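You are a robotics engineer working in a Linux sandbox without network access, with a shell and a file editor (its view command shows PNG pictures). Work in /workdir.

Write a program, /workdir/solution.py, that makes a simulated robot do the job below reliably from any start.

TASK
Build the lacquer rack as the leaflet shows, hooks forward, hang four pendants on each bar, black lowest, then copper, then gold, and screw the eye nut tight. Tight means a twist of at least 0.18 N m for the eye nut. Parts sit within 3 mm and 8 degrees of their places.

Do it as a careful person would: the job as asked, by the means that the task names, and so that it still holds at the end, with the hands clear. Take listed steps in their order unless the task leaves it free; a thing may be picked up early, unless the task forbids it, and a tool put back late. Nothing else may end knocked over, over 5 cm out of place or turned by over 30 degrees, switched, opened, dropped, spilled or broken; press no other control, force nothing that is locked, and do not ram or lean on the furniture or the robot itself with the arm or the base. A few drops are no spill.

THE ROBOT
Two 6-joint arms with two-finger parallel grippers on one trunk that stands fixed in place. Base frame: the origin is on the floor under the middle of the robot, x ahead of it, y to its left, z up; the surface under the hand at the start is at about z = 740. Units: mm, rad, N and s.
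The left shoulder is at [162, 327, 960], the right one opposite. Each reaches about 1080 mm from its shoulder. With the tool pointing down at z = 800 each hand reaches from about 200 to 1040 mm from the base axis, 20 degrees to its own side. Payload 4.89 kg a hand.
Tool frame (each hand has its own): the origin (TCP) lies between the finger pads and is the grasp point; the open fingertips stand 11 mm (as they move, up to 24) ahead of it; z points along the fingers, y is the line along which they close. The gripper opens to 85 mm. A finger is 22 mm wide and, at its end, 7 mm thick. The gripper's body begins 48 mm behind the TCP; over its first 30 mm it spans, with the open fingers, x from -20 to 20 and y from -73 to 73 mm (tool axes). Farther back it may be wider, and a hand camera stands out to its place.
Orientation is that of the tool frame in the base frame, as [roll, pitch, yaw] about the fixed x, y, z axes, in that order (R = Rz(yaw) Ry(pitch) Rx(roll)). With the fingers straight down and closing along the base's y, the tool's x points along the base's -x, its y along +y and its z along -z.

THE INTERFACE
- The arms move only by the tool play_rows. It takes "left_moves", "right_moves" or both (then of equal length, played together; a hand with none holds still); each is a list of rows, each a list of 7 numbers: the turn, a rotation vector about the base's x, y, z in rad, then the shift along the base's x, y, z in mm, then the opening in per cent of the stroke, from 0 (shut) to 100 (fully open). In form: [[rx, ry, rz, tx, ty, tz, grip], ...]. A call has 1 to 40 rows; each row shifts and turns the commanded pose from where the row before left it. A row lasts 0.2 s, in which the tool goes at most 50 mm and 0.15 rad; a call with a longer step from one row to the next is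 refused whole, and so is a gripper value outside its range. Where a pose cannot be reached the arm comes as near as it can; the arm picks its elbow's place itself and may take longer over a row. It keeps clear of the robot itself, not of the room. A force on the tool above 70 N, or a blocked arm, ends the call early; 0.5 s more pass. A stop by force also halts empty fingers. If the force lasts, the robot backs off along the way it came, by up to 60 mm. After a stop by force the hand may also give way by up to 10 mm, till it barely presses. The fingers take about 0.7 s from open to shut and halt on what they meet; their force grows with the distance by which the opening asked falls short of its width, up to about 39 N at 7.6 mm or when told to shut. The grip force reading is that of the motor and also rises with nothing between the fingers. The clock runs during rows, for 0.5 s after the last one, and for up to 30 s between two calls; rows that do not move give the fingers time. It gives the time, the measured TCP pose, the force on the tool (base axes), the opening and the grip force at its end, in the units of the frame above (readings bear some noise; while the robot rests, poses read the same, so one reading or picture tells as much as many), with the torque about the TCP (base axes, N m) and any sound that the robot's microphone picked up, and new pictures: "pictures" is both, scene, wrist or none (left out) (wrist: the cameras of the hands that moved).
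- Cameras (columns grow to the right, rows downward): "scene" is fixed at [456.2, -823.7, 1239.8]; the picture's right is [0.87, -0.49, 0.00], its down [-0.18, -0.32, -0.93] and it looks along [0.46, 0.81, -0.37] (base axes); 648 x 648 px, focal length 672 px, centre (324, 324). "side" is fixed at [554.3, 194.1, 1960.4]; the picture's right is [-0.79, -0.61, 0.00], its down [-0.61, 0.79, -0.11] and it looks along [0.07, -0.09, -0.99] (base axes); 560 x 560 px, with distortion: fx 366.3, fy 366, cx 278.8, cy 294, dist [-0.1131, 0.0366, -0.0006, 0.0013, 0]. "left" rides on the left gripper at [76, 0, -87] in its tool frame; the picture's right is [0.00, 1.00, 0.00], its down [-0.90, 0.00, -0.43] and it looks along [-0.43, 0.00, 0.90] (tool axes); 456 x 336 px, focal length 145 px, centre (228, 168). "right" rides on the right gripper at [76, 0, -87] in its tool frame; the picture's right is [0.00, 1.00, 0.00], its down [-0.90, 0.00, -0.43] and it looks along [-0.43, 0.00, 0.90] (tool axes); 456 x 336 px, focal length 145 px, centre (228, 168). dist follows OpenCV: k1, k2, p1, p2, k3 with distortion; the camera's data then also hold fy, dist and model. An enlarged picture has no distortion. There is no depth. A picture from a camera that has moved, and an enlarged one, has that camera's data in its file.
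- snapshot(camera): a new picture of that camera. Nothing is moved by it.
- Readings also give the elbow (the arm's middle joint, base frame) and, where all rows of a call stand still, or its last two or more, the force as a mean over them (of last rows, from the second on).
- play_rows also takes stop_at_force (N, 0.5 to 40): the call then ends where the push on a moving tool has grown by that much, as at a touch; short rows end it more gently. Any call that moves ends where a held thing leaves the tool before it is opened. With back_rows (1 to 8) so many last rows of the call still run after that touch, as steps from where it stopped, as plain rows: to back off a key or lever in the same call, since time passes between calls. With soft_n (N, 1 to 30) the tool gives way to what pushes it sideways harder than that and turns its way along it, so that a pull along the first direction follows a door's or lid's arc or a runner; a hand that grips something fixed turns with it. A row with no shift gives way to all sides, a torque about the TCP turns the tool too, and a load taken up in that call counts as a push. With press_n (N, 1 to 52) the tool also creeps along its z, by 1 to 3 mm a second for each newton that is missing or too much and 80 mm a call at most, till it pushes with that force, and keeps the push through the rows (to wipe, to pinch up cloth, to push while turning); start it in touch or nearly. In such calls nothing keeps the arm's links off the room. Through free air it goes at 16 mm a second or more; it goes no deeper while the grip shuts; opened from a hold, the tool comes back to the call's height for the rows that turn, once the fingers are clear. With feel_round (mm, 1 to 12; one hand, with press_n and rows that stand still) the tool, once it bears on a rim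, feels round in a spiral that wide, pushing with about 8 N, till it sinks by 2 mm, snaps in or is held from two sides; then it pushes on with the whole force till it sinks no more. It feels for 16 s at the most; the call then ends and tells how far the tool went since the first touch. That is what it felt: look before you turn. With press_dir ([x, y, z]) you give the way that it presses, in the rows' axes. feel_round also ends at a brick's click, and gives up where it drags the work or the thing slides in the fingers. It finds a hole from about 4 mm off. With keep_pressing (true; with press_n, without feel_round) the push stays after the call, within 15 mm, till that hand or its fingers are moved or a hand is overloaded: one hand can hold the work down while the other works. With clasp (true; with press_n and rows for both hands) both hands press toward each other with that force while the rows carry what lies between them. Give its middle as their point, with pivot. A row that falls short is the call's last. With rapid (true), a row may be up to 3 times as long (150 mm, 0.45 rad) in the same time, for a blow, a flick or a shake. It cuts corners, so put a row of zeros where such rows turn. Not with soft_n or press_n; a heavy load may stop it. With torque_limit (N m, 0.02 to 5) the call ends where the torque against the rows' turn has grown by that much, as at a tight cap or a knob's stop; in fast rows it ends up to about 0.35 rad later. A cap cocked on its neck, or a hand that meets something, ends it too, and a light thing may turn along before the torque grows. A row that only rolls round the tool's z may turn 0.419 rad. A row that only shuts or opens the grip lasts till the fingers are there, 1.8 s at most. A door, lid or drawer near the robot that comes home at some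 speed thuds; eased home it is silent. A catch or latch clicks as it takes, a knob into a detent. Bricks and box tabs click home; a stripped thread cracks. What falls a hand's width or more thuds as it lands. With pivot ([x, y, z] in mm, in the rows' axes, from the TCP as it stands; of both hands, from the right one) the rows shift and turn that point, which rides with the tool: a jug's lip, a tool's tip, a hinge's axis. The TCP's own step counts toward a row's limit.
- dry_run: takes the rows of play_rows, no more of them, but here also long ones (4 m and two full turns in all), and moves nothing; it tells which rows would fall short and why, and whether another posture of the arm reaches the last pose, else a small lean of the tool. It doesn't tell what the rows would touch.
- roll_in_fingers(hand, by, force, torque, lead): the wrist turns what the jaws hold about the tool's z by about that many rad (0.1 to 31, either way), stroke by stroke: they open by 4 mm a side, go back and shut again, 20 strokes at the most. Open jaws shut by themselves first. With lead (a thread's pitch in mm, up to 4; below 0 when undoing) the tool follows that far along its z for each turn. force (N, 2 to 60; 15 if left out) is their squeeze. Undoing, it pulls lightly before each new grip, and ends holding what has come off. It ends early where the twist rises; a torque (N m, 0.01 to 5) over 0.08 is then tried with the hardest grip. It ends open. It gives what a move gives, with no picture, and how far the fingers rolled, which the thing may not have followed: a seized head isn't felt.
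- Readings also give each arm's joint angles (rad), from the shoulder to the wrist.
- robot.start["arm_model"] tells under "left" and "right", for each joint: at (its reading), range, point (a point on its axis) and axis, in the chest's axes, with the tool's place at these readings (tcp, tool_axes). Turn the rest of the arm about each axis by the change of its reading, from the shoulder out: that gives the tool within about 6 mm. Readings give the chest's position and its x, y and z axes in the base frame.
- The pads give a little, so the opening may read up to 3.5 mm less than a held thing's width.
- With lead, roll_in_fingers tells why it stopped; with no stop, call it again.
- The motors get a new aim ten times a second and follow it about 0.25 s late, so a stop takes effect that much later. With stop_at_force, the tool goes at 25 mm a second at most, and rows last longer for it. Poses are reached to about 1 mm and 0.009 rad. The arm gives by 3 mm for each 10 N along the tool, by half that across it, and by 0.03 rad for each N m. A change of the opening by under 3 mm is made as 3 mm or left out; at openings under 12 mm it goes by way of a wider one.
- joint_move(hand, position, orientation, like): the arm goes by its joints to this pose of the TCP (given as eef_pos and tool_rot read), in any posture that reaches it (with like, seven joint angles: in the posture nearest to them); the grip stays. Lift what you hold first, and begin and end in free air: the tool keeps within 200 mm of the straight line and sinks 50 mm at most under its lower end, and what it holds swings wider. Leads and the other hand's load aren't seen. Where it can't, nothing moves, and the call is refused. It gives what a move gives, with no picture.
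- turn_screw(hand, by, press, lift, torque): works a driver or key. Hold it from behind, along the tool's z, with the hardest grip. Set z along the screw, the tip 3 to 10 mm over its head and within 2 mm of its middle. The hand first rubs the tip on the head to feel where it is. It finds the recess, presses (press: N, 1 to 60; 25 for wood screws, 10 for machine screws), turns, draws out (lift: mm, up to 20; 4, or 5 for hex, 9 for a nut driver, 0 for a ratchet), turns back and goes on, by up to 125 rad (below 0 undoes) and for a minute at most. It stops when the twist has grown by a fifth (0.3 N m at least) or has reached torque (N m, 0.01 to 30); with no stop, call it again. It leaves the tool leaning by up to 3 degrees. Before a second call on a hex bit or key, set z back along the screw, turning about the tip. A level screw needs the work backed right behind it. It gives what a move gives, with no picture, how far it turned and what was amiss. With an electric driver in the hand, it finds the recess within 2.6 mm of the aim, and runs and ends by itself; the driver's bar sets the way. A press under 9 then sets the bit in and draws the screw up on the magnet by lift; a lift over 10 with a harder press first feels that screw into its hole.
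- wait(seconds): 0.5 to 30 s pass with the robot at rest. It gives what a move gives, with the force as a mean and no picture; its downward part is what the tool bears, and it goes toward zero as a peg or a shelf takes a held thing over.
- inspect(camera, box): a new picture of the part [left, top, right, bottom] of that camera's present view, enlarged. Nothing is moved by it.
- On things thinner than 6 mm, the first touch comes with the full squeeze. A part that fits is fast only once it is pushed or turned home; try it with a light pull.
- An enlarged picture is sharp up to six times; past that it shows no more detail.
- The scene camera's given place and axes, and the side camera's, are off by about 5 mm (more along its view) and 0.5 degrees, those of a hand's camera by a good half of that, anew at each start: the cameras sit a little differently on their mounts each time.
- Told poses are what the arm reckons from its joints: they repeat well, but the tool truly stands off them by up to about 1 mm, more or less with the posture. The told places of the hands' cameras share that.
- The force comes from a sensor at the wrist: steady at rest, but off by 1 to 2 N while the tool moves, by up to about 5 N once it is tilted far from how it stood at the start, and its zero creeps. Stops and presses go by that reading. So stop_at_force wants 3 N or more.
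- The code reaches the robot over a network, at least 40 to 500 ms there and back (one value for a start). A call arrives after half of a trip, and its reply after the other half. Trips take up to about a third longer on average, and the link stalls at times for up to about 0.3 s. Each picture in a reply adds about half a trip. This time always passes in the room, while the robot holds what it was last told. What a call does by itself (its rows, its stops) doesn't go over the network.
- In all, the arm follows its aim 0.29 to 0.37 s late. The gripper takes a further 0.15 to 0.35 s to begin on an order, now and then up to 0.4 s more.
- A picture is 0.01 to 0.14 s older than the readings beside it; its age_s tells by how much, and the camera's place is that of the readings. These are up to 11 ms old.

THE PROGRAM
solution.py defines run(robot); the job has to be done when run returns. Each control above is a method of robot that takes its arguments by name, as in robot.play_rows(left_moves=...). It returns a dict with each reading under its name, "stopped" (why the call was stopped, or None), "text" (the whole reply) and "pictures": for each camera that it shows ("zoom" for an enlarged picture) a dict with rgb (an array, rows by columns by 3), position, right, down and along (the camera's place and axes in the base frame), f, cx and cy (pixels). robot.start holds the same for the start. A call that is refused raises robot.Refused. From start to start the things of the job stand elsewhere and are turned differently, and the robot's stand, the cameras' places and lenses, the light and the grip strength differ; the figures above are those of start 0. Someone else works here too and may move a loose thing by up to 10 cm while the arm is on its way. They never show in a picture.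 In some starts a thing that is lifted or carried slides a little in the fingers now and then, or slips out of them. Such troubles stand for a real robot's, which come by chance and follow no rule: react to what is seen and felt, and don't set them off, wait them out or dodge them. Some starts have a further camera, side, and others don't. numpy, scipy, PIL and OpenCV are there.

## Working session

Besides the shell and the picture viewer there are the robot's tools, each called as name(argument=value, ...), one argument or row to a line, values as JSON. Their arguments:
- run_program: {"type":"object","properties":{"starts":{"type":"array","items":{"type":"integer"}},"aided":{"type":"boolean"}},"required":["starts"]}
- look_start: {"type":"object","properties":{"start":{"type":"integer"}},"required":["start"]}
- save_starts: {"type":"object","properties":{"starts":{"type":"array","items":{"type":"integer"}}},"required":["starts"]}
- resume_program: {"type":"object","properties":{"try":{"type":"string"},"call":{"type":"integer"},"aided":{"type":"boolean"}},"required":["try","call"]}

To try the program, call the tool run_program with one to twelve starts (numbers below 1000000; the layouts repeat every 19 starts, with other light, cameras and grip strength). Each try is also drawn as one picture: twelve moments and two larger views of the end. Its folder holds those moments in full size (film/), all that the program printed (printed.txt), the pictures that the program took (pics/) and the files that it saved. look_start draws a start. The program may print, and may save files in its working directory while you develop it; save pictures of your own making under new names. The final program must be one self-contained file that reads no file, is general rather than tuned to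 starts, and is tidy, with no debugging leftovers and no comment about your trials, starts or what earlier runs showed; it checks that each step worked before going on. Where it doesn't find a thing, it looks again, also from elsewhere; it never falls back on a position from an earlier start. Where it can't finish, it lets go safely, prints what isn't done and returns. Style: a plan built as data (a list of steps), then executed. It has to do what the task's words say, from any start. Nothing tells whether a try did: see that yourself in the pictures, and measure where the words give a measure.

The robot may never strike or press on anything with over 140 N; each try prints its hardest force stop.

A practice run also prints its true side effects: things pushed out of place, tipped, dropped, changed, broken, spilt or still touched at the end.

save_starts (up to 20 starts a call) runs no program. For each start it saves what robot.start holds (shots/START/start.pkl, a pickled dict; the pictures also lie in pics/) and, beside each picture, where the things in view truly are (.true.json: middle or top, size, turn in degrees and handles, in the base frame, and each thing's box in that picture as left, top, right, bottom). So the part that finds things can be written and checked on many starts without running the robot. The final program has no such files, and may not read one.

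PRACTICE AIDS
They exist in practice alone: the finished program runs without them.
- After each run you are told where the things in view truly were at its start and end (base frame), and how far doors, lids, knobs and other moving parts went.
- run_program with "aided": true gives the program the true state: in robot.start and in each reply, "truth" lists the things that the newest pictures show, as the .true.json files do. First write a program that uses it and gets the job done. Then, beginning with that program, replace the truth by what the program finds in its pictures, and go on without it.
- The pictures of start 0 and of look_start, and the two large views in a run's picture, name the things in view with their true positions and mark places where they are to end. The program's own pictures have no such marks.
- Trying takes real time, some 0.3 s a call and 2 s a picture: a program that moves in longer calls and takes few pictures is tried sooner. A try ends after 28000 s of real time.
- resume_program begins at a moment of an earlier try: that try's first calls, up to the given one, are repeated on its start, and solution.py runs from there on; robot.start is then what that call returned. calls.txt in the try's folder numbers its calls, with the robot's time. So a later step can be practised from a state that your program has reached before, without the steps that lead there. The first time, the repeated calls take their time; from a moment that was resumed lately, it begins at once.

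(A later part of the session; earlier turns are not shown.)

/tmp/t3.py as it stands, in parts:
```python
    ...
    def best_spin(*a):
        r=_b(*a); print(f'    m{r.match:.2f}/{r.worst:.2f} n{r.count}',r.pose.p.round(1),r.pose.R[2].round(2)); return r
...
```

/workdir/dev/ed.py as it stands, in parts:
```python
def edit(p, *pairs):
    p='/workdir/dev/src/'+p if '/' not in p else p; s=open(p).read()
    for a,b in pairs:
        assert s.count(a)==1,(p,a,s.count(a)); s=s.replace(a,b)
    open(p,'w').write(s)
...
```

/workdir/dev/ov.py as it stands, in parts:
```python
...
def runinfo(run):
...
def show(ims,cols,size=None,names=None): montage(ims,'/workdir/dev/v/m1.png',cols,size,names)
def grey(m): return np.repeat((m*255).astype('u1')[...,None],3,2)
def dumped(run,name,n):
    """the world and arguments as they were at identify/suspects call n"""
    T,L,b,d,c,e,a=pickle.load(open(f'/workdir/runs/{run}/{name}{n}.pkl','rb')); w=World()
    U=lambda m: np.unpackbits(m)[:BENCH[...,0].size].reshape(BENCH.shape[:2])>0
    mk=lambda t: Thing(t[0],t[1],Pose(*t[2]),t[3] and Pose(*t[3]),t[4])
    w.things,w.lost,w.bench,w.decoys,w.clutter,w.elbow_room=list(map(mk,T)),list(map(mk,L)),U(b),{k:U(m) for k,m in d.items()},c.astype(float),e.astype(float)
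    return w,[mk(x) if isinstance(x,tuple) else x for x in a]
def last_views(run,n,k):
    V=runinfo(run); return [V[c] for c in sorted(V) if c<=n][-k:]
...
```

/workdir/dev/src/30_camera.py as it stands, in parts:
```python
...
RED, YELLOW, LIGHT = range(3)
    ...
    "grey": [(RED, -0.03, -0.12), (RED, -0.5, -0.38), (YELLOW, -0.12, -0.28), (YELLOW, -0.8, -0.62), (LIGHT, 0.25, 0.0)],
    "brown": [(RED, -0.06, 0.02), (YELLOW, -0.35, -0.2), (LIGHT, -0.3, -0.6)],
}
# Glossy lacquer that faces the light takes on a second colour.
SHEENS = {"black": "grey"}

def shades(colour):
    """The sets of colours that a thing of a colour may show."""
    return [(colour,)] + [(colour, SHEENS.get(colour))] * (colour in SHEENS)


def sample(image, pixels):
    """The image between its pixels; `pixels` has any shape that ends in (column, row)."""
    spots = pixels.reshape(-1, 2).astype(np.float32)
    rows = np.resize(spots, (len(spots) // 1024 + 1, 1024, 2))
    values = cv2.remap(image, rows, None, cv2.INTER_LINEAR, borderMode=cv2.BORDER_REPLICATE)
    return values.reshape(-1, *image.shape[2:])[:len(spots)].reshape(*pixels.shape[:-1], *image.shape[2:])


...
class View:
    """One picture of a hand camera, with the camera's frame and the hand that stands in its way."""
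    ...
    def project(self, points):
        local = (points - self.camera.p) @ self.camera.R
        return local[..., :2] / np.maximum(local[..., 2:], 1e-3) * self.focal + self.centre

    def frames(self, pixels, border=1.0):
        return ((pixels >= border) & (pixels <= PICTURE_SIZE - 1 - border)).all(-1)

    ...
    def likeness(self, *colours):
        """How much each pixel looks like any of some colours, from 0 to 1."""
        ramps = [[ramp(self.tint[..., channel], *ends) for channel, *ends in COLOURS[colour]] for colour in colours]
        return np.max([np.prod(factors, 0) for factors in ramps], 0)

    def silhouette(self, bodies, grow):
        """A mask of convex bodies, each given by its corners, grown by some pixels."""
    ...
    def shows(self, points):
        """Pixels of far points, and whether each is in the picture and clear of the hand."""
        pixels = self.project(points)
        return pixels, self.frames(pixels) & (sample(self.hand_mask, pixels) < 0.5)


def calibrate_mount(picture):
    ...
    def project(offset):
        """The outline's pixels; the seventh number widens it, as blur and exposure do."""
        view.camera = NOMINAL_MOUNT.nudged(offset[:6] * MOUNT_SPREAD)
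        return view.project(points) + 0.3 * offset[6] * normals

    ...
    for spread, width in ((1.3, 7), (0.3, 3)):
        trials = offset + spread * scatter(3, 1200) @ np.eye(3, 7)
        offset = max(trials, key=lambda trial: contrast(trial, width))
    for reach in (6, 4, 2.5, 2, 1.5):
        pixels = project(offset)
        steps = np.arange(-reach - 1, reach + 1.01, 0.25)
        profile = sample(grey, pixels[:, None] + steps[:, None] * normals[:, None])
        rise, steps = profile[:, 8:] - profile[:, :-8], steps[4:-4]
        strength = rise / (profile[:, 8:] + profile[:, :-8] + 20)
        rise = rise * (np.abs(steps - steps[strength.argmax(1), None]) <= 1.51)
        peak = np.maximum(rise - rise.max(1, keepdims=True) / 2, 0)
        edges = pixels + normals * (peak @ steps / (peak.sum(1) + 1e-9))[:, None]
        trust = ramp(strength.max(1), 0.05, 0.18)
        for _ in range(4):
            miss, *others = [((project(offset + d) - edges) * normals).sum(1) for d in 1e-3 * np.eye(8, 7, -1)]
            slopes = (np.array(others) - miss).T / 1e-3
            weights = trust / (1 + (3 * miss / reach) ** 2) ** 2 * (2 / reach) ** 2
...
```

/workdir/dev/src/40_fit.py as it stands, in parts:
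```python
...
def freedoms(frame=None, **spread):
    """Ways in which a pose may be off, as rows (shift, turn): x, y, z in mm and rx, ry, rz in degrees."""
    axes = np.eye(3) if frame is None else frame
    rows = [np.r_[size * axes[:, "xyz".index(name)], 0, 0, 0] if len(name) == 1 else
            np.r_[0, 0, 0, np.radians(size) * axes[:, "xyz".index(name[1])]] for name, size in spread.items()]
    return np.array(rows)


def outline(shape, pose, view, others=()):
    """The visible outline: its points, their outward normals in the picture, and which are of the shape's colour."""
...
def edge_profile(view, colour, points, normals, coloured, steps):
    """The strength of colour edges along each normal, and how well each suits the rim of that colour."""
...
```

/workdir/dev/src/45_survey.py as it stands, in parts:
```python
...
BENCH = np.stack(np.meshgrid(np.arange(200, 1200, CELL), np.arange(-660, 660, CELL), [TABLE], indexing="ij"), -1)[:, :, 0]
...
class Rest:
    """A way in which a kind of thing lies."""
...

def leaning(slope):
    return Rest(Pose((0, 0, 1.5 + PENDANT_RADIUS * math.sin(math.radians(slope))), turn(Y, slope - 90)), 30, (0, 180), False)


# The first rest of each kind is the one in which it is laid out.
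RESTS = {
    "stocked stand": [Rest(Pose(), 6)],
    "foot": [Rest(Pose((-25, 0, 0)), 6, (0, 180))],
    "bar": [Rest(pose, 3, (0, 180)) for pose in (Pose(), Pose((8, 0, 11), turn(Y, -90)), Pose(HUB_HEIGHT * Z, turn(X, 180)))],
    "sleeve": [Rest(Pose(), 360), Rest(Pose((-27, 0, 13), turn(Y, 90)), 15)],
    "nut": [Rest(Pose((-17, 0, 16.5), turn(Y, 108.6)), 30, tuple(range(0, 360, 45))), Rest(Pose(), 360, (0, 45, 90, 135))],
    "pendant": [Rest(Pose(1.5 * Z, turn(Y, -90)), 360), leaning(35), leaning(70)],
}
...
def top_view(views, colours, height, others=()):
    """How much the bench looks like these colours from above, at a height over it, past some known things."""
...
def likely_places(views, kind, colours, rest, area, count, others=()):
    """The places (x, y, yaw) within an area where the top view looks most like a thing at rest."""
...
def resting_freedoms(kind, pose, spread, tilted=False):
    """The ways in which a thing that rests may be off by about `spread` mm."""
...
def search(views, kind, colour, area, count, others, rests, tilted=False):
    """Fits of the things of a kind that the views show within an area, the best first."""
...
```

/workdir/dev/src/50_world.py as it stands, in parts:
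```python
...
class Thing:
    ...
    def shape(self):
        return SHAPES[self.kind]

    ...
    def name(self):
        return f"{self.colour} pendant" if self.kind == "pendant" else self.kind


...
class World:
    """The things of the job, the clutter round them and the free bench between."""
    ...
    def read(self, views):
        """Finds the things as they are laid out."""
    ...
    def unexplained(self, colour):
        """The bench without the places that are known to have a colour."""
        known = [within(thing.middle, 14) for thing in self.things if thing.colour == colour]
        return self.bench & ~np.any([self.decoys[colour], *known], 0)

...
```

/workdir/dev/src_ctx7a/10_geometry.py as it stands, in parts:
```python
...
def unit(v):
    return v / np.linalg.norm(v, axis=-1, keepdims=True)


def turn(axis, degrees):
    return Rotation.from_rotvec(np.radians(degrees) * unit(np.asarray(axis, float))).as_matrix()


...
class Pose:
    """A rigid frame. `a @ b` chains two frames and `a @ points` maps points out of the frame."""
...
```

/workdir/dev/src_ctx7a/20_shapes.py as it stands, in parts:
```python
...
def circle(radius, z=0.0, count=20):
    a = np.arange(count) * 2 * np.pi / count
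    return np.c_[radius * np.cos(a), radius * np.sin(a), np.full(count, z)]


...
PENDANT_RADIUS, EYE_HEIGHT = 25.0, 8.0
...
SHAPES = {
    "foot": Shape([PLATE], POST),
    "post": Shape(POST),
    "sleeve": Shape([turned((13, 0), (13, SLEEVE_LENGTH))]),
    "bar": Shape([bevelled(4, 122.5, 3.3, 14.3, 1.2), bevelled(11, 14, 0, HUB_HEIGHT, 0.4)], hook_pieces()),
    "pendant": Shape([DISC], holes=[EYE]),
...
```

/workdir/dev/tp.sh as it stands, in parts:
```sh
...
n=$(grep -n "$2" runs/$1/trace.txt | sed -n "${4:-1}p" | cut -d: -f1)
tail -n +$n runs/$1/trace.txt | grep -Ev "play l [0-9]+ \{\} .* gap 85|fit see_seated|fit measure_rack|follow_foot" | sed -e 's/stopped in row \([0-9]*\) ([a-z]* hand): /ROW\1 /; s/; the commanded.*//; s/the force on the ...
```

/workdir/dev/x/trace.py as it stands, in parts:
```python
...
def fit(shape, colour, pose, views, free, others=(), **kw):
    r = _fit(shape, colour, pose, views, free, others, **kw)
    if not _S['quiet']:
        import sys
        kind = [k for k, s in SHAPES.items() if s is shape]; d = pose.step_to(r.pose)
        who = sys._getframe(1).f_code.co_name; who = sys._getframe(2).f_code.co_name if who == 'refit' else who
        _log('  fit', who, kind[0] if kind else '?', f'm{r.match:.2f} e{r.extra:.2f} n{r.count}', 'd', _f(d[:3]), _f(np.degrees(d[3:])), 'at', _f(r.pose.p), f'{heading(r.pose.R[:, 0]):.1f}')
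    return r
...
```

View /workdir/dev/v/m1.png

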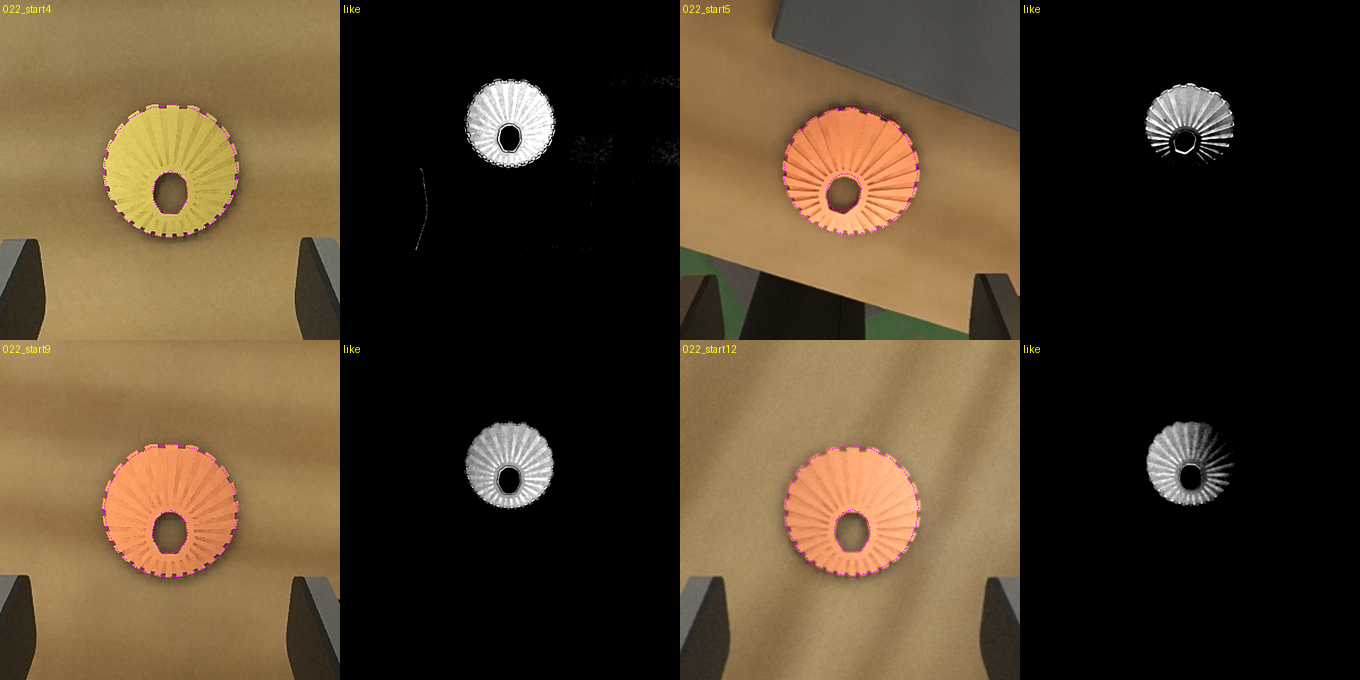

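```bash
cd /workdir && f() { grep -Ev "play l [0-9]+ \{\} .* gap 85|fit see_seated|fit measure_rack|follow_foot|search_fallen" runs/022_start$1/trace.txt | sed -e 's/stopped in row \([0-9]*\) ([a-z]* hand): /ROW\1 /; s/; the commanded.*//; s/the force on the tool changed by as much as was asked.*/touch/; s/    play/ p/' ; }; f 15 | grep -E "PICK|TROUBLE|EXAMINE|->|see_resting" | sed -n '/INJECTED/,$p' | cut -c1-150 | head -70
```

```text
[133 327s] TROUBLE INJECTED drop
[171 382s] EXAMINE black (448,-31,770)up(-0.00,0.00,1.00)
[178 406s]   -> nothing
[178 406s] EXAMINE black (491,-69,742)up(1.00,0.00,0.00)
[185 429s]   -> nothing
[185 429s] EXAMINE black (455,144,765)up(0.34,0.00,0.94)
[192 456s]   -> black (462,141,764)up(-0.00,-0.91,0.41)
[192 456s] PICK black pendant (462,141,764) left w50 lean11>141 s3 -> (650,0,761) up (-0.57,-0.77,0.28)
[194 485s]   fit see_resting pendant m0.54 e0.00 n169 d (-0.1,-0.1,0.0) (0.0,-0.0,0.1) at (461.8,140.6,764.5) -15.5
[202 502s]   fit see_resting pendant m0.21 e0.00 n173 d (6.3,2.2,0.0) (0.0,-0.0,-3.9) at (656.3,2.2,761.0) 36.2
[202 502s] EXAMINE black (650,0,761)up(-0.57,-0.77,0.28)
[208 519s]   -> black (656,5,742)up(1.00,-0.00,0.00)
[208 519s] PICK black pendant (762,136,770) left w50 lean15>0 s2 -> (503,-32,800) up (0.00,0.00,1.00)
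[210 544s]   fit see_resting pendant m0.79 e0.00 n153 d (-1.1,-0.9,0.1) (-0.1,2.4,0.0) at (761.0,134.8,770.1) -179.9
[219 562s] PICK black pendant (691,-275,770) right w50 lean15>0 s1 -> (499,-107,800) up (0.00,0.00,1.00)
[222 568s]   fit see_resting pendant m0.80 e0.00 n155 d (-1.1,-0.2,0.2) (0.0,2.4,0.0) at (690.1,-275.1,770.2) -180.0
[225 579s] TROUBLE INJECTED drop
[263 634s] EXAMINE black (444,-105,770)up(0.00,-0.01,1.00)
[270 666s]   -> nothing
[270 666s] EXAMINE black (448,-31,770)up(-0.00,0.00,1.00)
[276 684s]   -> nothing
[276 684s] EXAMINE black (491,-69,742)up(1.00,0.00,0.00)
[283 707s]   -> nothing
[283 707s] EXAMINE black (552,-46,765)up(0.34,0.00,0.94)
[289 734s]   -> nothing
[289 734s] EXAMINE black (526,-130,756)up(0.82,0.00,0.57)
[295 757s]   -> nothing
[295 757s] EXAMINE black (445,-128,765)up(0.34,0.00,0.94)
[302 784s]   -> nothing
[302 784s] EXAMINE black (722,352,765)up(0.34,0.00,0.94)
[308 810s]   -> nothing
[308 810s] PICK black pendant (799,-275,770) right w50 lean15>0 s0 -> (499,-107,800) up (0.00,0.00,1.00)
[311 834s]   fit see_resting pendant m0.77 e0.00 n155 d (-1.1,-0.4,0.1) (0.1,2.5,-0.0) at (798.1,-275.2,770.1) -180.0
[320 851s] PICK black pendant (656,5,742) left w50 lean0>166 s10 -> (650,0,742) up (1.00,-0.00,0.00)
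[323 858s]   fit see_resting pendant m0.76 e0.00 n230 d (-0.1,-0.4,0.0) (-0.0,-0.0,0.0) at (656.2,4.7,741.5) -14.3
[331 874s]   fit see_resting pendant m0.75 e0.00 n230 d (0.5,-0.4,0.0) (0.0,0.0,-0.3) at (650.5,-0.4,741.5) -14.7
[331 874s] PICK black pendant (650,-0,742) left w50 lean0>165 s9 -> (650,0,742) up (1.00,-0.00,0.00)
[333 876s]   fit see_resting pendant m0.75 e0.00 n231 d (-0.1,-0.0,0.0) (-0.0,-0.0,0.1) at (650.4,-0.5,741.5) -14.6
[341 891s]   fit see_resting pendant m0.75 e0.00 n230 d (-0.3,-0.0,0.0) (0.0,0.0,-0.4) at (649.7,-0.0,741.5) -15.0
[341 891s] PICK black pendant (650,-0,742) left w50 lean0>165 s9 -> (650,0,742) up (1.00,-0.00,0.00)
[343 893s]   fit see_resting pendant m0.75 e0.00 n230 d (-0.1,0.2,0.0) (-0.0,-0.0,0.1) at (649.6,0.2,741.5) -15.0
[351 908s]   fit see_resting pendant m0.76 e0.00 n228 d (0.1,-0.3,0.0) (-0.0,-0.0,0.6) at (650.1,-0.3,741.5) -14.4
[351 908s] PICK black pendant (650,-0,742) left w50 lean0>166 s9 -> (650,0,742) up (1.00,-0.00,0.00)
[353 910s]   fit see_resting pendant m0.76 e0.00 n231 d (-0.4,0.0,0.0) (0.0,0.0,-0.2) at (649.7,-0.3,741.5) -14.6
[361 926s]   fit see_resting pendant m0.75 e0.00 n230 d (-0.1,0.1,0.0) (0.0,0.0,-0.0) at (649.9,0.1,741.5) -14.4
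[361 926s] PICK black pendant (650,0,742) left w50 lean0>166 s10 -> (650,0,742) up (1.00,-0.00,0.00)
[363 928s]   fit see_resting pendant m0.76 e0.00 n229 d (-0.1,0.1,0.0) (0.0,0.0,-0.2) at (649.8,0.2,741.5) -14.6
[371 943s]   fit see_resting pendant m0.76 e0.00 n229 d (0.2,0.4,0.0) (-0.0,-0.0,0.2) at (650.2,0.4,741.5) -14.2
[371 943s] PICK black pendant (650,0,742) left w50 lean0>166 s10 -> (650,0,742) up (1.00,-0.00,0.00)
[373 945s]   fit see_resting pendant m0.76 e0.00 n229 d (-0.3,0.0,0.0) (0.0,0.0,-0.2) at (649.9,0.4,741.5) -14.4
[381 961s]   fit see_resting pendant m0.76 e0.00 n230 d (0.2,-0.2,0.0) (-0.0,-0.0,0.5) at (650.2,-0.2,741.5) -13.7
[381 961s] PICK black pendant (650,-0,742) left w50 lean0>166 s9 -> (650,0,742) up (1.00,-0.00,0.00)
[383 963s]   fit see_resting pendant m0.76 e0.00 n229 d (-0.1,0.2,0.0) (-0.0,-0.0,0.1) at (650.1,0.0,741.5) -13.6
[391 978s]   fit see_resting pendant m0.74 e0.00 n230 d (0.3,-0.9,0.0) (0.0,0.0,-0.7) at (650.3,-0.9,741.5) -14.4
[391 978s] PICK black pendant (650,-1,742) left w50 lean0>166 s9 -> (650,0,742) up (1.00,-0.00,0.00)
[393 980s]   fit see_resting pendant m0.76 e0.00 n229 d (-0.2,-0.1,0.0) (-0.0,-0.0,0.2) at (650.2,-1.0,741.5) -14.2
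[401 995s]   fit see_resting pendant m0.75 e0.00 n230 d (0.0,0.5,0.0) (0.0,0.0,-0.2) at (650.0,0.5,741.5) -14.6
[401 995s] PICK black pendant (650,0,742) left w50 lean0>165 s10 -> (650,0,742) up (1.00,-0.00,0.00)
[403 997s]   fit see_resting pendant m0.75 e0.00 n228 d (-0.1,0.0,0.0) (0.0,0.0,-0.0) at (650.0,0.5,741.5) -14.6
[411 1013s]   fit see_resting pendant m0.76 e0.00 n230 d (-0.2,-0.3,0.0) (0.0,0.0,-0.4) at (649.8,-0.3,741.5) -15.0
[411 1013s] PICK black pendant (650,-0,742) left w50 lean0>165 s9 -> (650,0,742) up (1.00,-0.00,0.00)
[413 1015s]   fit see_resting pendant m0.76 e0.00 n229 d (0.1,-0.2,0.0) (-0.0,-0.0,0.1) at (649.9,-0.5,741.5) -14.9
[421 1031s]   fit see_resting pendant m0.73 e0.00 n230 d (-0.6,-0.2,0.0) (0.0,0.0,-0.0) at (649.4,-0.2,741.5) -15.0
[421 1031s] PICK black pendant (649,-0,742) left w50 lean0>165 s9 -> (650,0,742) up (1.00,-0.00,0.00)
[423 1033s]   fit see_resting pendant m0.76 e0.00 n229 d (-0.1,0.2,0.0) (0.0,0.0,-0.2) at (649.3,0.1,741.5) -15.2
[431 1047s]   fit see_resting pendant m0.76 e0.00 n229 d (0.1,0.5,0.0) (-0.0,-0.0,0.3) at (650.1,0.5,741.5) -14.8
[431 1047s] PICK black pendant (650,0,742) left w50 lean0>165 s10 -> (650,0,742) up (1.00,-0.00,0.00)
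[433 1049s]   fit see_resting pendant m0.76 e0.00 n228 d (0.0,-0.1,0.0) (-0.0,-0.0,0.3) at (650.1,0.4,741.5) -14.5
[441 1065s]   fit see_resting pendant m0.75 e0.00 n230 d (0.2,0.1,0.0) (0.0,0.0,-0.1) at (650.2,0.1,741.5) -14.9
```

```bash
cd /workdir && for r in runs/01[4-9]_* runs/02*; do [ -f $r/trace.txt ] || continue; python3 - $r <<'E'
import sys,re
r=sys.argv[1]; L=open(r+'/trace.txt').read().splitlines(); n=0; out=[]; last=''
for l in L:
    if ' PICK ' in l: n+=1; last=' '.join(l.split('PICK ')[1].split()[:2])
    if 'TROUBLE' in l and ('left the' in l): out.append(f"#{n} {last[:22]} {l.split(']')[0].split()[1]}")
print(r[5:],f'picks={n}',out)
E
done
```

```text
014_start11 picks=21 []
014_start17 picks=21 []
014_start5 picks=21 ['#20 gold pendant 736s']
014_start6 picks=3 ['#1 bar (633,94,740) 49s', '#2 foot (764,156,740) 103s', '#3 foot (738,167,740) 154s']
017_start0 picks=0 []
017_start1 picks=0 []
017_start14 picks=0 []
017_start7 picks=0 []
018_start0 picks=28 []
018_start14 picks=26 ['#4 bar (940,20,740) 234s']
018_start2 picks=10 ['#5 nut (776,-394,756) 164s']
018_start3 picks=11 []
018_start4 picks=14 ['#2 bar (532,-20,740) 114s', '#14 black pendant 634s']
018_start6 picks=12 ['#3 foot (764,156,740) 140s', '#8 nut (950,-136,756) 302s']
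018_start7 picks=10 []
018_start9 picks=11 []
021_start10 picks=13 []
021_start11 picks=15 ['#4 nut (1006,-301,756) 139s']
021_start12 picks=13 []
021_start3 picks=16 []
021_start4 picks=13 []
021_start5 picks=10 ['#8 black pendant 445s', '#9 black pendant 588s']
021_start6 picks=16 ['#2 foot (764,156,740) 84s']
021_start9 picks=16 []
022_start10 picks=12 []
022_start12 picks=14 []
022_start15 picks=25 []
022_start3 picks=14 []
022_start4 picks=14 []
022_start5 picks=12 []
022_start6 picks=27 ['#3 foot (764,156,740) 184s', '#21 gold pendant 910s']
022_start9 picks=14 []
```

```bash
cd /workdir && f() { grep -Ev "play l [0-9]+ \{\} .* gap 85|fit see_seated|fit measure_rack|follow_foot|search_fallen" runs/022_start$1/trace.txt | sed -e 's/stopped in row \([0-9]*\) ([a-z]* hand): /ROW\1 /; s/; the commanded.*//; s/the force on the tool changed by as much as was asked.*/touch/; s/    play/ p/' ; }; f 6 | grep -E "PICK|TROUBLE|EXAMINE|->" | sed -n '/INJECTED/,$p' | cut -c1-130 | head -34; echo; f 3 | grep -E "PICK|TROUBLE|EXAMINE|->|see_resting" | sed -n '/INJECTED/,$p' | cut -c1-130 | head -40
```

```text
[191 470s] TROUBLE INJECTED drop
[230 530s] EXAMINE gold p(779,-53,742)up(1.00,0.00,0.00)
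[236 553s]   -> gold p(778,-54,742)up(1.00,-0.00,-0.00)
[236 553s] PICK gold pendant (885,-124,770) right w50 lean15>0 s-4 -> (549,55,800) up (0.00,0.00,1.00)
[247 601s] PICK gold pendant (741,285,770) left w50 lean6>180 s-3 -> (566,128,800) up (0.00,0.00,1.00)
[253 620s] TROUBLE INJECTED drop
[292 679s] EXAMINE gold p(620,116,770)up(-0.00,0.00,1.00)
[299 709s]   -> gold p(598,125,758)up(1.00,0.00,0.00)
[299 709s] PICK gold pendant (598,125,758) left w50 lean0>109 s1 -> (740,120,742) up (1.00,0.00,0.00)
[309 743s] PICK gold pendant (741,120,742) left w50 lean30>-91 s6 -> (566,128,800) up (0.00,0.00,1.00)
[320 775s] PICK gold pendant (849,285,770) left w50 lean6>180 s3 -> (531,-18,800) up (0.00,0.00,1.00)
[331 799s] PICK gold pendant (778,-54,742) right w50 lean0>81 s10 -> (740,0,742) up (1.00,-0.00,-0.00)
[342 824s] PICK gold pendant (740,0,742) left w50 lean0>79 s10 -> (740,0,742) up (1.00,-0.00,-0.00)
[353 848s] PICK gold pendant (740,0,742) left w50 lean0>79 s10 -> (740,0,742) up (1.00,-0.00,-0.00)
[363 865s] PICK gold pendant (740,0,742) left w50 lean0>80 s10 -> (740,0,742) up (1.00,-0.00,-0.00)
[373 882s] PICK gold pendant (740,0,742) left w50 lean0>80 s10 -> (740,0,742) up (1.00,-0.00,-0.00)
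[383 900s] PICK gold pendant (741,1,742) left w50 lean0>81 s10 -> (740,0,742) up (1.00,-0.00,-0.00)
[388 910s] TROUBLE ROW5 the held thing left the tool
[427 970s] EXAMINE gold p(741,1,742)up(1.00,0.00,0.00)
[433 994s]   -> gold p(740,0,742)up(1.00,-0.00,0.00)
[433 994s] PICK gold pendant (740,0,742) left w50 lean0>71 s10 -> (740,0,742) up (1.00,-0.00,0.00)
[444 1040s] PICK gold pendant (740,0,742) left w50 lean0>71 s10 -> (740,0,742) up (1.00,-0.00,0.00)
[454 1057s] PICK gold pendant (740,0,742) left w50 lean0>71 s10 -> (740,0,742) up (1.00,-0.00,0.00)
[464 1074s] PICK gold pendant (740,-0,742) right w50 lean0>71 s10 -> (740,0,742) up (1.00,-0.00,0.00)
[475 1097s] PICK gold pendant (740,0,742) left w50 lean0>71 s10 -> (740,0,742) up (1.00,-0.00,0.00)
[486 1120s] PICK gold pendant (741,-1,742) right w50 lean0>72 s10 -> (740,0,742) up (1.00,-0.00,0.00)

[130 327s] TROUBLE INJECTED drop
[168 383s] EXAMINE black (674,-225,742)up(1.00,0.00,0.00)
[174 408s]   -> black (675,-225,742)up(1.00,-0.00,-0.00)
[174 408s] PICK black pendant (675,-225,742) right w50 lean30>-126 s8 -> (518,-160,800) up (0.00,0.00,1.00)
[176 435s]   fit see_resting pendant m0.77 e0.00 n238 d (-0.1,0.0,0.0) (-0.0,-0.0,-0.8) at (674.6,-225.0,741.5) -14.2
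[185 453s] PICK black pendant (706,86,770) right w50 lean15>-0 s-3 -> (539,-88,800) up (0.00,0.00,1.00)
[187 460s]   fit see_resting pendant m0.79 e0.00 n155 d (-1.5,-0.6,0.1) (-0.1,2.5,0.0) at (704.3,85.4,770.1) 180.0
[196 480s] PICK black pendant (849,-325,770) right w50 lean6>180 s4 -> (497,-232,800) up (0.00,0.00,1.00)
[198 487s]   fit see_resting pendant m0.57 e0.00 n117 d (-1.6,0.2,-0.0) (-2.2,-3.1,0.0) at (847.5,-324.4,770.0) -0.0
[201 497s] TROUBLE INJECTED drop
[239 552s] EXAMINE black (550,-248,770)up(0.00,0.00,1.00)
[245 577s]   -> nothing
[245 577s] EXAMINE black (642,-232,769)up(0.21,-0.06,0.98)
[251 602s]   -> nothing
[251 602s] EXAMINE black (538,-127,742)up(1.00,0.00,0.00)
[258 632s]   -> nothing
[258 632s] EXAMINE black (489,-138,765)up(0.34,0.00,0.94)
[264 656s]   -> black (587,-107,771)up(0.47,-0.09,-0.88)
[264 656s] PICK black pendant (587,-107,771) right w50 lean13>176 s6 -> (680,-180,746) up (1.00,-0.02,-0.09)
[266 672s]   fit see_resting pendant m0.10 e0.00 n229 d (4.3,1.5,0.0) (-0.0,0.0,-1.6) at (591.8,-105.1,771.3) -20.8
[266 672s] TROUBLE the black pendant isn't where it was
[302 726s] EXAMINE black (587,-107,767)up(0.47,-0.09,-0.88)
[308 755s]   -> nothing
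[308 755s] EXAMINE black (550,-248,770)up(0.00,0.00,1.00)
[314 782s]   -> nothing
[314 782s] EXAMINE black (642,-232,769)up(0.21,-0.06,0.98)
[320 806s]   -> nothing
[320 806s] EXAMINE black (538,-127,742)up(1.00,0.00,0.00)
[327 837s]   -> nothing
[327 837s] EXAMINE black (482,-167,765)up(0.34,0.00,0.94)
[333 856s]   -> nothing
[333 856s] EXAMINE black (1188,-433,765)up(0.34,0.00,0.94)
[334 867s]   -> nothing
[334 867s] EXAMINE black (517,-64,756)up(0.82,0.00,0.57)
[340 880s]   -> nothing
[340 880s] PICK black pendant (814,86,770) left w50 lean15>-0 s3 -> (497,-232,800) up (0.00,0.00,1.00)
[342 903s]   fit see_resting pendant m0.80 e0.00 n152 d (-1.7,-0.9,0.1) (1.0,2.3,-0.0) at (812.0,85.1,770.1) 180.0
[351 924s] TROUBLE no loose pendant is in sight
[387 979s] EXAMINE black (587,-107,767)up(0.47,-0.09,-0.88)
[393 1008s]   -> nothing
```

```bash
cd /workdir && export OMP_NUM_THREADS=1 OPENBLAS_NUM_THREADS=1 && cp -r dev/src dev/src_ctx8a && cat > /tmp/e1.py <<'E'
exec(open('/workdir/dev/ed.py').read())
edit('30_camera.py',('''    "brown":''','''    "salmon": [(RED, 0.06, 0.16), (LIGHT, -0.1, 0.1)],
    "brown":'''),('{"black": "grey"}','{"black": "grey", "copper": "salmon"}'))
E
cat dev/ed.py; python3 /tmp/e1.py; cat > /tmp/a2.py <<'E'
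exec(open('/workdir/dev/ov.py').read())
cases=[('022_start4',205,'gold',(532.7,269.5,741.5)),('022_start5',218,'copper',(404.3,69.1,741.5)),('022_start9',237,'copper',(469.4,-210.2,741.5)),('022_start12',252,'copper',(679.7,59.6,741.5))]
for run,c,col,p in cases:
    v=last_views(run,c,1)[0]; runinfo.cache_clear()
    pose=Pose(p,turn(Y,-90))
    for blur in (0,0.8,1.3):
        import copy
        u=View(dict(rgb=cv2.GaussianBlur(v.raw,(0,0),blur) if blur else v.raw,f=v.focal,cx=v.centre[0]+.5,cy=v.centre[1]+.5),v.camera,v.hand_pose,60,v.bench)
        r=best_spin([u],'pendant',col,pose,resting_freedoms('pendant',pose,1.5),())
        pts,n,cc=outline(SHAPES['pendant'],r.pose,u); steps=np.arange(-3,3.01,.25); st,tb=edge_profile(u,col,pts,n,cc,steps)
        best=np.argmax(tb*np.sqrt(st)*np.exp(-steps**2/12),1)
        print(run,blur,round(r.match,2),'mm/px',round(np.linalg.norm(u.camera.p-r.pose.p)/u.focal,2),'table',tb.max(1).mean().round(2),'strength',np.median(st.max(1)).round(2),'step',steps[best].mean().round(2),steps[best].std().round(2))
E
python3 /tmp/a2.py
```

```text
def edit(p, *pairs):
    p='/workdir/dev/src/'+p if '/' not in p else p; s=open(p).read()
    for a,b in pairs:
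        assert s.count(a)==1,(p,a,s.count(a)); s=s.replace(a,b)
    open(p,'w').write(s)
def between(p, a, b, new):
    """replaces from the start of a up to the start of b (or the end)"""
    p='/workdir/dev/src/'+p; s=open(p).read(); assert s.count(a)==1,(a,s.count(a)); i=s.index(a); j=s.index(b,i) if b else len(s)
    open(p,'w').write(s[:i]+new+s[j:])
022_start4 0 0.42 mm/px 0.42 table 0.68 strength 0.64 step 0.15 0.99
022_start4 0.8 0.5 mm/px 0.42 table 0.7 strength 0.49 step 0.13 0.8
022_start4 1.3 0.59 mm/px 0.42 table 0.68 strength 0.37 step 0.07 0.68
022_start5 0 0.57 mm/px 0.42 table 0.75 strength 0.64 step 0.4 1.06
022_start5 0.8 0.57 mm/px 0.42 table 0.72 strength 0.52 step 0.34 1.02
022_start5 1.3 0.57 mm/px 0.42 table 0.68 strength 0.44 step 0.27 0.89
022_start9 0 0.68 mm/px 0.42 table 0.98 strength 0.66 step 0.21 1.08
022_start9 0.8 0.73 mm/px 0.42 table 0.97 strength 0.51 step 0.17 1.01
022_start9 1.3 0.8 mm/px 0.42 table 0.96 strength 0.4 step 0.14 0.9
022_start12 0 0.71 mm/px 0.42 table 0.87 strength 0.45 step 0.15 0.92
022_start12 0.8 0.75 mm/px 0.42 table 0.87 strength 0.37 step 0.11 0.79
022_start12 1.3 0.78 mm/px 0.42 table 0.85 strength 0.32 step 0.11 0.77
```

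```bash
cd /workdir && export OMP_NUM_THREADS=1 OPENBLAS_NUM_THREADS=1 && cat > /tmp/a3.py <<'E'
exec(open('/workdir/dev/ov.py').read())
cases=[('022_start4',249,'gold',(532.7,269.5,741.5)),('022_start6',236,'gold',(778,-54,741.5)),('022_start12',249,'copper',(679.7,59.6,741.5))]
ims=[];names=[]
for run,c,col,p in cases:
    V=last_views(run,c,3); runinfo.cache_clear()
    pose=Pose(p,turn(Y,-90))
    r=best_spin(V,'pendant',col,pose,resting_freedoms('pendant',pose,1.5),())
    print(run,r.match,r.worst,r.count,r.pose.p)
    for v in V:
        m=v.project(r.pose.p).astype(int); cut=lambda im: im[max(m[1]-70,0):m[1]+70,max(m[0]-70,0):m[0]+70]
        ims+= [cv2.resize(cut(v.raw),(220,220)),cv2.resize(cut(grey(v.likeness(*shades(col)[-1]))),(220,220))]; names+=[run,'like']
        px=v.project(r.pose@np.array([(1.5,y,z) for y,z in ((0,-15),(15,-5),(-15,-5))]))
        print(np.round(sample(v.tint,px).astype(float),2).tolist(), round(fit(SHAPES['pendant'],col,r.pose,[v],freedoms(x=.5,y=.5)).match,2))
show(ims,6,220,names)
E
python3 /tmp/a3.py
```

```text
022_start4 0.5373042324313048 0.3000590921971209 503 [532.9  268.97 741.5 ]
[[-0.07, 0.28, 0.15], [-0.06, 0.38, 0.07], [-0.05, 0.52, -0.14]] 0.64
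[[-0.19, -0.08, 0.51], [-0.17, -0.0, 0.46], [-0.15, 0.15, 0.19]] 0.33
[[-0.05, 0.38, 0.06], [-0.06, 0.34, 0.06], [-0.06, 0.36, 0.0]] 0.7
022_start6 0.6738122130248366 0.5937029756916311 503 [778.32 -53.6  741.5 ]
[[-0.06, 0.34, 0.17], [-0.05, 0.38, 0.13], [-0.04, 0.41, 0.18]] 0.8
[[-0.07, 0.26, 0.54], [-0.07, 0.29, 0.49], [-0.08, 0.26, 0.52]] 0.65
[[-0.04, 0.4, 0.16], [-0.05, 0.36, 0.1], [-0.05, 0.37, 0.15]] 0.83
022_start12 0.6403263455555809 0.31978701117630703 496 [680.11  60.07 741.5 ]
[[0.28, 0.02, 0.03], [0.31, 0.05, -0.12], [0.28, 0.01, 0.05]] 0.84
[[0.0, -0.11, 0.36], [0.0, -0.11, 0.36], [0.0, -0.1, 0.36]] 0.33
[[0.3, 0.03, -0.13], [0.4, 0.08, -0.26], [0.36, 0.08, -0.29]] 0.84
```

View /workdir/dev/v/m1.png

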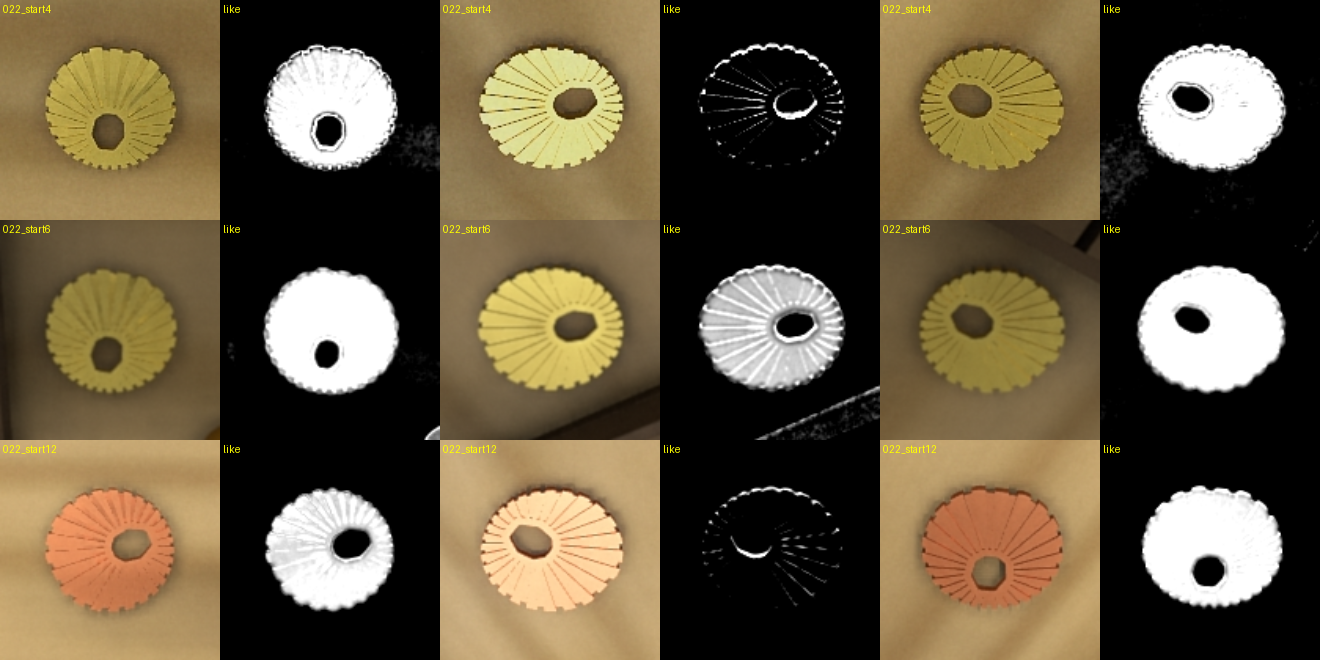

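```bash
cd /workdir && export OMP_NUM_THREADS=1 OPENBLAS_NUM_THREADS=1 && cat > /tmp/e1.py <<'E'
exec(open('/workdir/dev/ed.py').read())
edit('30_camera.py',('''    "brown":''','''    "glare": [(RED, -0.3, -0.2), (YELLOW, -0.25, -0.15), (LIGHT, 0.2, 0.32)],
    "brown":'''),('{"black": "grey", "copper": "salmon"}','{"black": ("grey",), "copper": ("salmon", "glare"), "gold": ("glare",)}'),
('takes on a second colour','takes on other colours'),('[(colour, SHEENS.get(colour))]','[(colour, *SHEENS.get(colour, ()))]'))
E
python3 /tmp/e1.py; python3 /tmp/a3.py | grep -v "^\[\[" ; cat > /tmp/a4.py <<'E'
exec(open('/workdir/dev/ov.py').read())
cases=[('022_start15',263,(389,193,765),-84),('022_start3',239,(509,-401,764),-105)]
ims=[];names=[]
for run,c,p,yaw in cases:
    V=runinfo(run); S=[V[k] for k in sorted(V) if k<=c and 225<V[k].focal<240][-14:]; runinfo.cache_clear()
    p=np.array(p,float); k=0
    for v in S:
        m=v.project(p)
        if v.frames(m,-10) and k<8:
            k+=1; m=m.astype(int)+60; im=cv2.copyMakeBorder(v.raw,60,60,60,60,0); ims.append(cv2.resize(im[m[1]-40:m[1]+40,m[0]-40:m[0]+40],(160,160))); names.append(f'{v.name[0]} {unit(v.camera.p-p)[2]:.2f}')
    while len(ims)%8: ims.append(np.zeros((160,160,3),'u1')); names.append('')
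show(ims,8,160,names)
E
python3 /tmp/a4.py
```

```text
022_start4 0.6970101830352027 0.6344941492671836 503 [532.86 268.68 741.5 ]
022_start6 0.7260210416885129 0.6704946514860711 503 [778.31 -53.71 741.5 ]
022_start12 0.7772487559261883 0.6893212068350161 496 [679.85  59.89 741.5 ]
```

View /workdir/dev/v/m1.png

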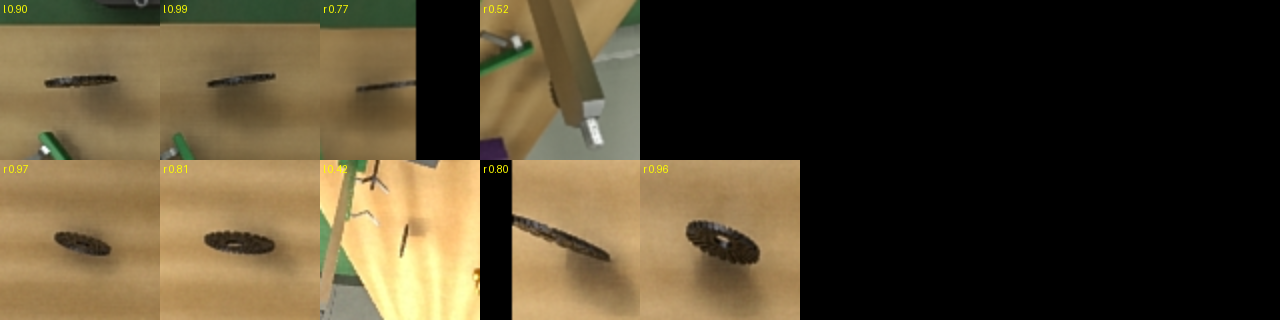

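```bash
cd /workdir && export OMP_NUM_THREADS=1 OPENBLAS_NUM_THREADS=1 && cat > /tmp/e1.py <<'E'
exec(open('/workdir/dev/ed.py').read())
edit('45_survey.py',('''def leaning(slope):
    return Rest(Pose((0, 0, 1.5 + PENDANT_RADIUS * math.sin(math.radians(slope))), turn(Y, slope - 90)), 30, (0, 180), False)''',
'''def leaning(slope):
    """A pendant that leans on something, or has rolled and stands on its rim."""
    pose = Pose((0, 0, 1 + PENDANT_RADIUS * math.sin(math.radians(slope))), turn(Y, slope - 90))
    return Rest(pose, 30, (0, 180), False) if slope < 90 else Rest(pose, 12, (0,), False)'''),('leaning(35), leaning(70)]','leaning(35), leaning(68), leaning(90)]'))
E
python3 /tmp/e1.py; cat > /tmp/a5.py <<'E'
exec(open('/workdir/dev/ov.py').read())
cases=[('022_start15',263,(389,193,765),-84),('022_start3',239,(509,-401,764),-105),('022_start15',171,(462,141,764),0)]
for run,c,p,yaw in cases:
    V=runinfo(run); S=[V[k] for k in sorted(V) if k<=c and 225<V[k].focal<240][-14:]; runinfo.cache_clear()
    w,a=dumped(run,'suspects',c); t=time.time()
    others=[(t.shape,t.pose) for t in w.things]
    found=search(S,'pendant','black',w.unexplained('black'),3,others,RESTS['pendant'])
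    print(run,p,round(time.time()-t)); print('  ',[(tuple(f.pose.p.round().astype(int).tolist()),round(f.match,2),round(f.worst,2),f.count) for f in found[:7]])
E
python3 /tmp/a5.py
```

```text
022_start15 (389, 193, 765) 6
   [((656, 5, 742), np.float64(0.76), np.float64(0.7), 251), ((551, -43, 764), np.float64(0.46), np.float64(0.25), 141), ((652, -473, 766), np.float64(0.39), np.float64(0.3), 152), ((445, -125, 764), np.float64(0.36), np.float64(0.35), 115), ((526, -130, 755), np.float64(0.34), np.float64(0.32), 144), ((722, 352, 764), np.float64(0.34), np.float64(0.33), 186), ((1144, -369, 766), np.float64(0.3), np.float64(0.28), 135)]
022_start3 (509, -401, 764) 6
   [((509, -400, 766), np.float64(0.62), np.float64(0.49), 217), ((1015, -85, 766), np.float64(0.52), np.float64(0.3), 145), ((1187, -447, 764), np.float64(0.35), np.float64(0.38), 41), ((704, -521, 764), np.float64(0.35), np.float64(0.33), 152), ((464, -173, 764), np.float64(0.32), np.float64(0.25), 126), ((581, -77, 755), np.float64(0.32), np.float64(0.26), 178), ((544, -201, 755), np.float64(0.3), np.float64(0.22), 168)]
022_start15 (462, 141, 764) 6
   [((461, 141, 766), np.float64(0.64), np.float64(0.61), 256), ((549, -44, 764), np.float64(0.43), np.float64(0.29), 135), ((547, -107, 764), np.float64(0.42), np.float64(0.15), 143), ((725, -370, 764), np.float64(0.36), np.float64(0.3), 151), ((1064, -622, 742), np.float64(0.32), np.float64(0.34), 62), ((458, 375, 764), np.float64(0.31), np.float64(0.14), 223), ((460, -127, 755), np.float64(0.25), np.float64(0.17), 187)]
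```

```bash
cd /workdir && export OMP_NUM_THREADS=1 OPENBLAS_NUM_THREADS=1 && cat > /tmp/a6.py <<'E'
exec(open('/workdir/dev/ov.py').read())
run,c,p='022_start15',263,(389,193,765)
V=runinfo(run); S=[V[k] for k in sorted(V) if k<=c and 225<V[k].focal<240][-14:]; runinfo.cache_clear()
w,a=dumped(run,'suspects',c)
others=[(t.shape,t.pose) for t in w.things]
tv=top_view(S,('black',),26,others); tv2=top_view(S,('black','grey'),26,others)
im=np.dstack([tv,tv2,w.unexplained('black')*0.4]); im=(im*255).astype('u1')[::-1,::-1]
im=cv2.resize(im,None,fx=2,fy=2,interpolation=0); cv2.circle(im,(int((660-p[1])/2.5*2),int((1200-p[0])/2.5*2)),28,(255,255,255),1)
show([im],1)
print(likely_places(S,'pendant',('black',),RESTS['pendant'][-1],w.unexplained('black'),8,others))
E
python3 /tmp/a6.py
```

```text
[(np.float64(457.5), np.float64(362.5), np.float64(0.0)), (np.float64(657.5), np.float64(-15.0), np.float64(120.0)), (np.float64(655.0), np.float64(-477.5), np.float64(0.0)), (np.float64(467.5), np.float64(-157.5), np.float64(84.0)), (np.float64(1130.0), np.float64(150.0), np.float64(12.0)), (np.float64(725.0), np.float64(-362.5), np.float64(72.0)), (np.float64(780.0), np.float64(-285.0), np.float64(168.0)), (np.float64(740.0), np.float64(-500.0), np.float64(36.0))]
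```

View /workdir/dev/v/m1.png

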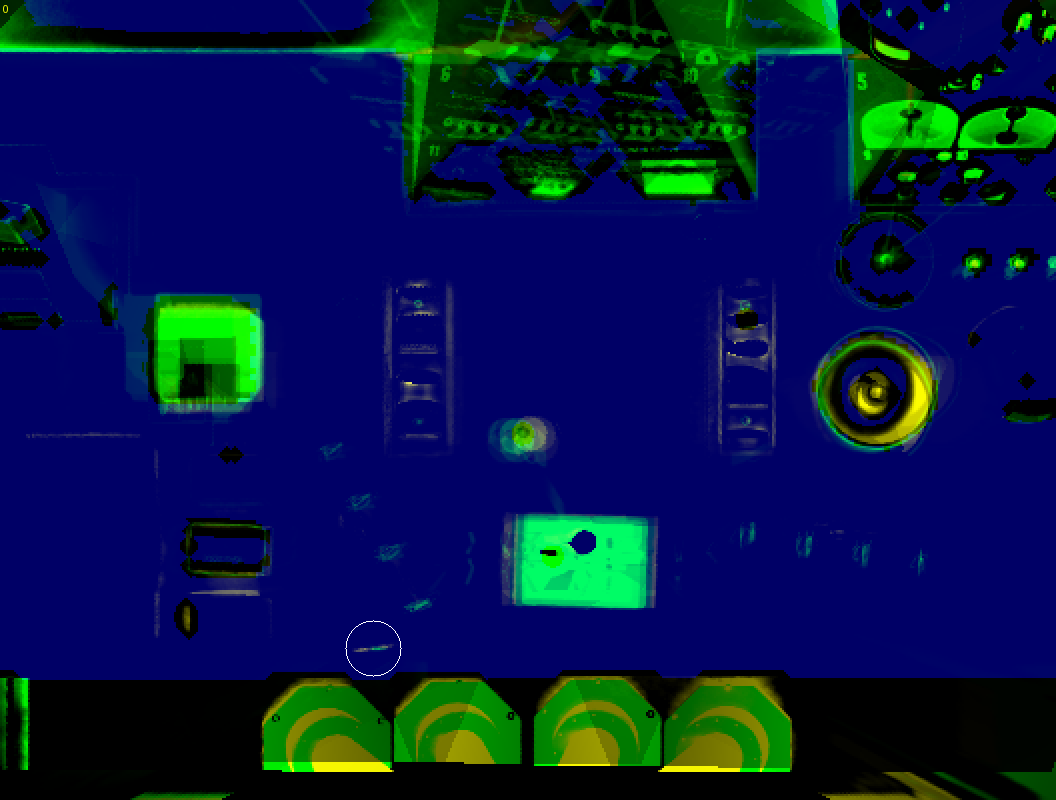

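```bash
cd /workdir && export OMP_NUM_THREADS=1 OPENBLAS_NUM_THREADS=1 && cat > /tmp/a7.py <<'E'
exec(open('/workdir/dev/ov.py').read())
def covered(views,height,others):
    points = BENCH + height * Z
    bodies = [pose @ piece.corners for shape, pose in others for piece in shape.pieces]
    total, weight = np.zeros((2, *BENCH.shape[:2]), np.float32)
    for view in views:
        pixels, shown = view.shows(points)
        steep = shown * (1 - sample(view.silhouette(bodies, 3), pixels)) * np.abs(unit(points - view.camera.p)[..., 2]) ** 4
        total += steep * sample(cv2.dilate(1-view.likeness('wood'),np.ones((3,3),'u1')), pixels)
        weight += steep
    return total / (weight + 0.1)
ims=[]
for run,c,p in [('022_start15',263,(389,193,765)),('022_start3',239,(509,-401,764))]:
    V=runinfo(run); S=[V[k] for k in sorted(V) if k<=c and 225<V[k].focal<240]; runinfo.cache_clear(); S0,S=S[:14],S[-14:]
    w,a=dumped(run,'suspects',c); w0=World(); w0.read(S0)
    now=covered(S,22,[(t.shape,t.pose) for t in w.things]); then=covered(S0,22,[(t.shape,t.pose) for t in w0.things])
    new=np.clip(now-1.5*ndimage.maximum_filter(then,5),0,1)*w.bench
    sm=ndimage.gaussian_filter(new*(new>.3),4)
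    peaks=np.argwhere((sm==ndimage.maximum_filter(sm,21))&(sm>.01)); peaks=sorted(map(tuple,peaks),key=lambda c:-sm[c])[:8]
    print(run,p,[(tuple(BENCH[c][:2].astype(int).tolist()),round(float(sm[c]),2)) for c in peaks])
    im=(np.dstack([new,new,then*.6])*255).astype('u1')[::-1,::-1].copy(); cv2.circle(im,(int((660-p[1])/2.5),int((1200-p[0])/2.5)),16,(255,255,255),1); ims.append(im)
show(ims,2)
E
python3 /tmp/a7.py
```

```text
022_start15 (389, 193, 765) [((1015, 620), 0.35), ((387, 192), 0.28), ((607, 245), 0.07), ((535, 195), 0.07), ((542, -352), 0.04), ((450, 137), 0.04), ((527, -457), 0.03), ((542, -397), 0.03)]
022_start3 (509, -401, 764) [((510, -400), 0.57), ((1045, 657), 0.26), ((1100, 532), 0.24), ((1137, 657), 0.13), ((1137, 605), 0.12), ((992, -120), 0.05), ((495, -55), 0.03), ((452, 420), 0.02)]
```

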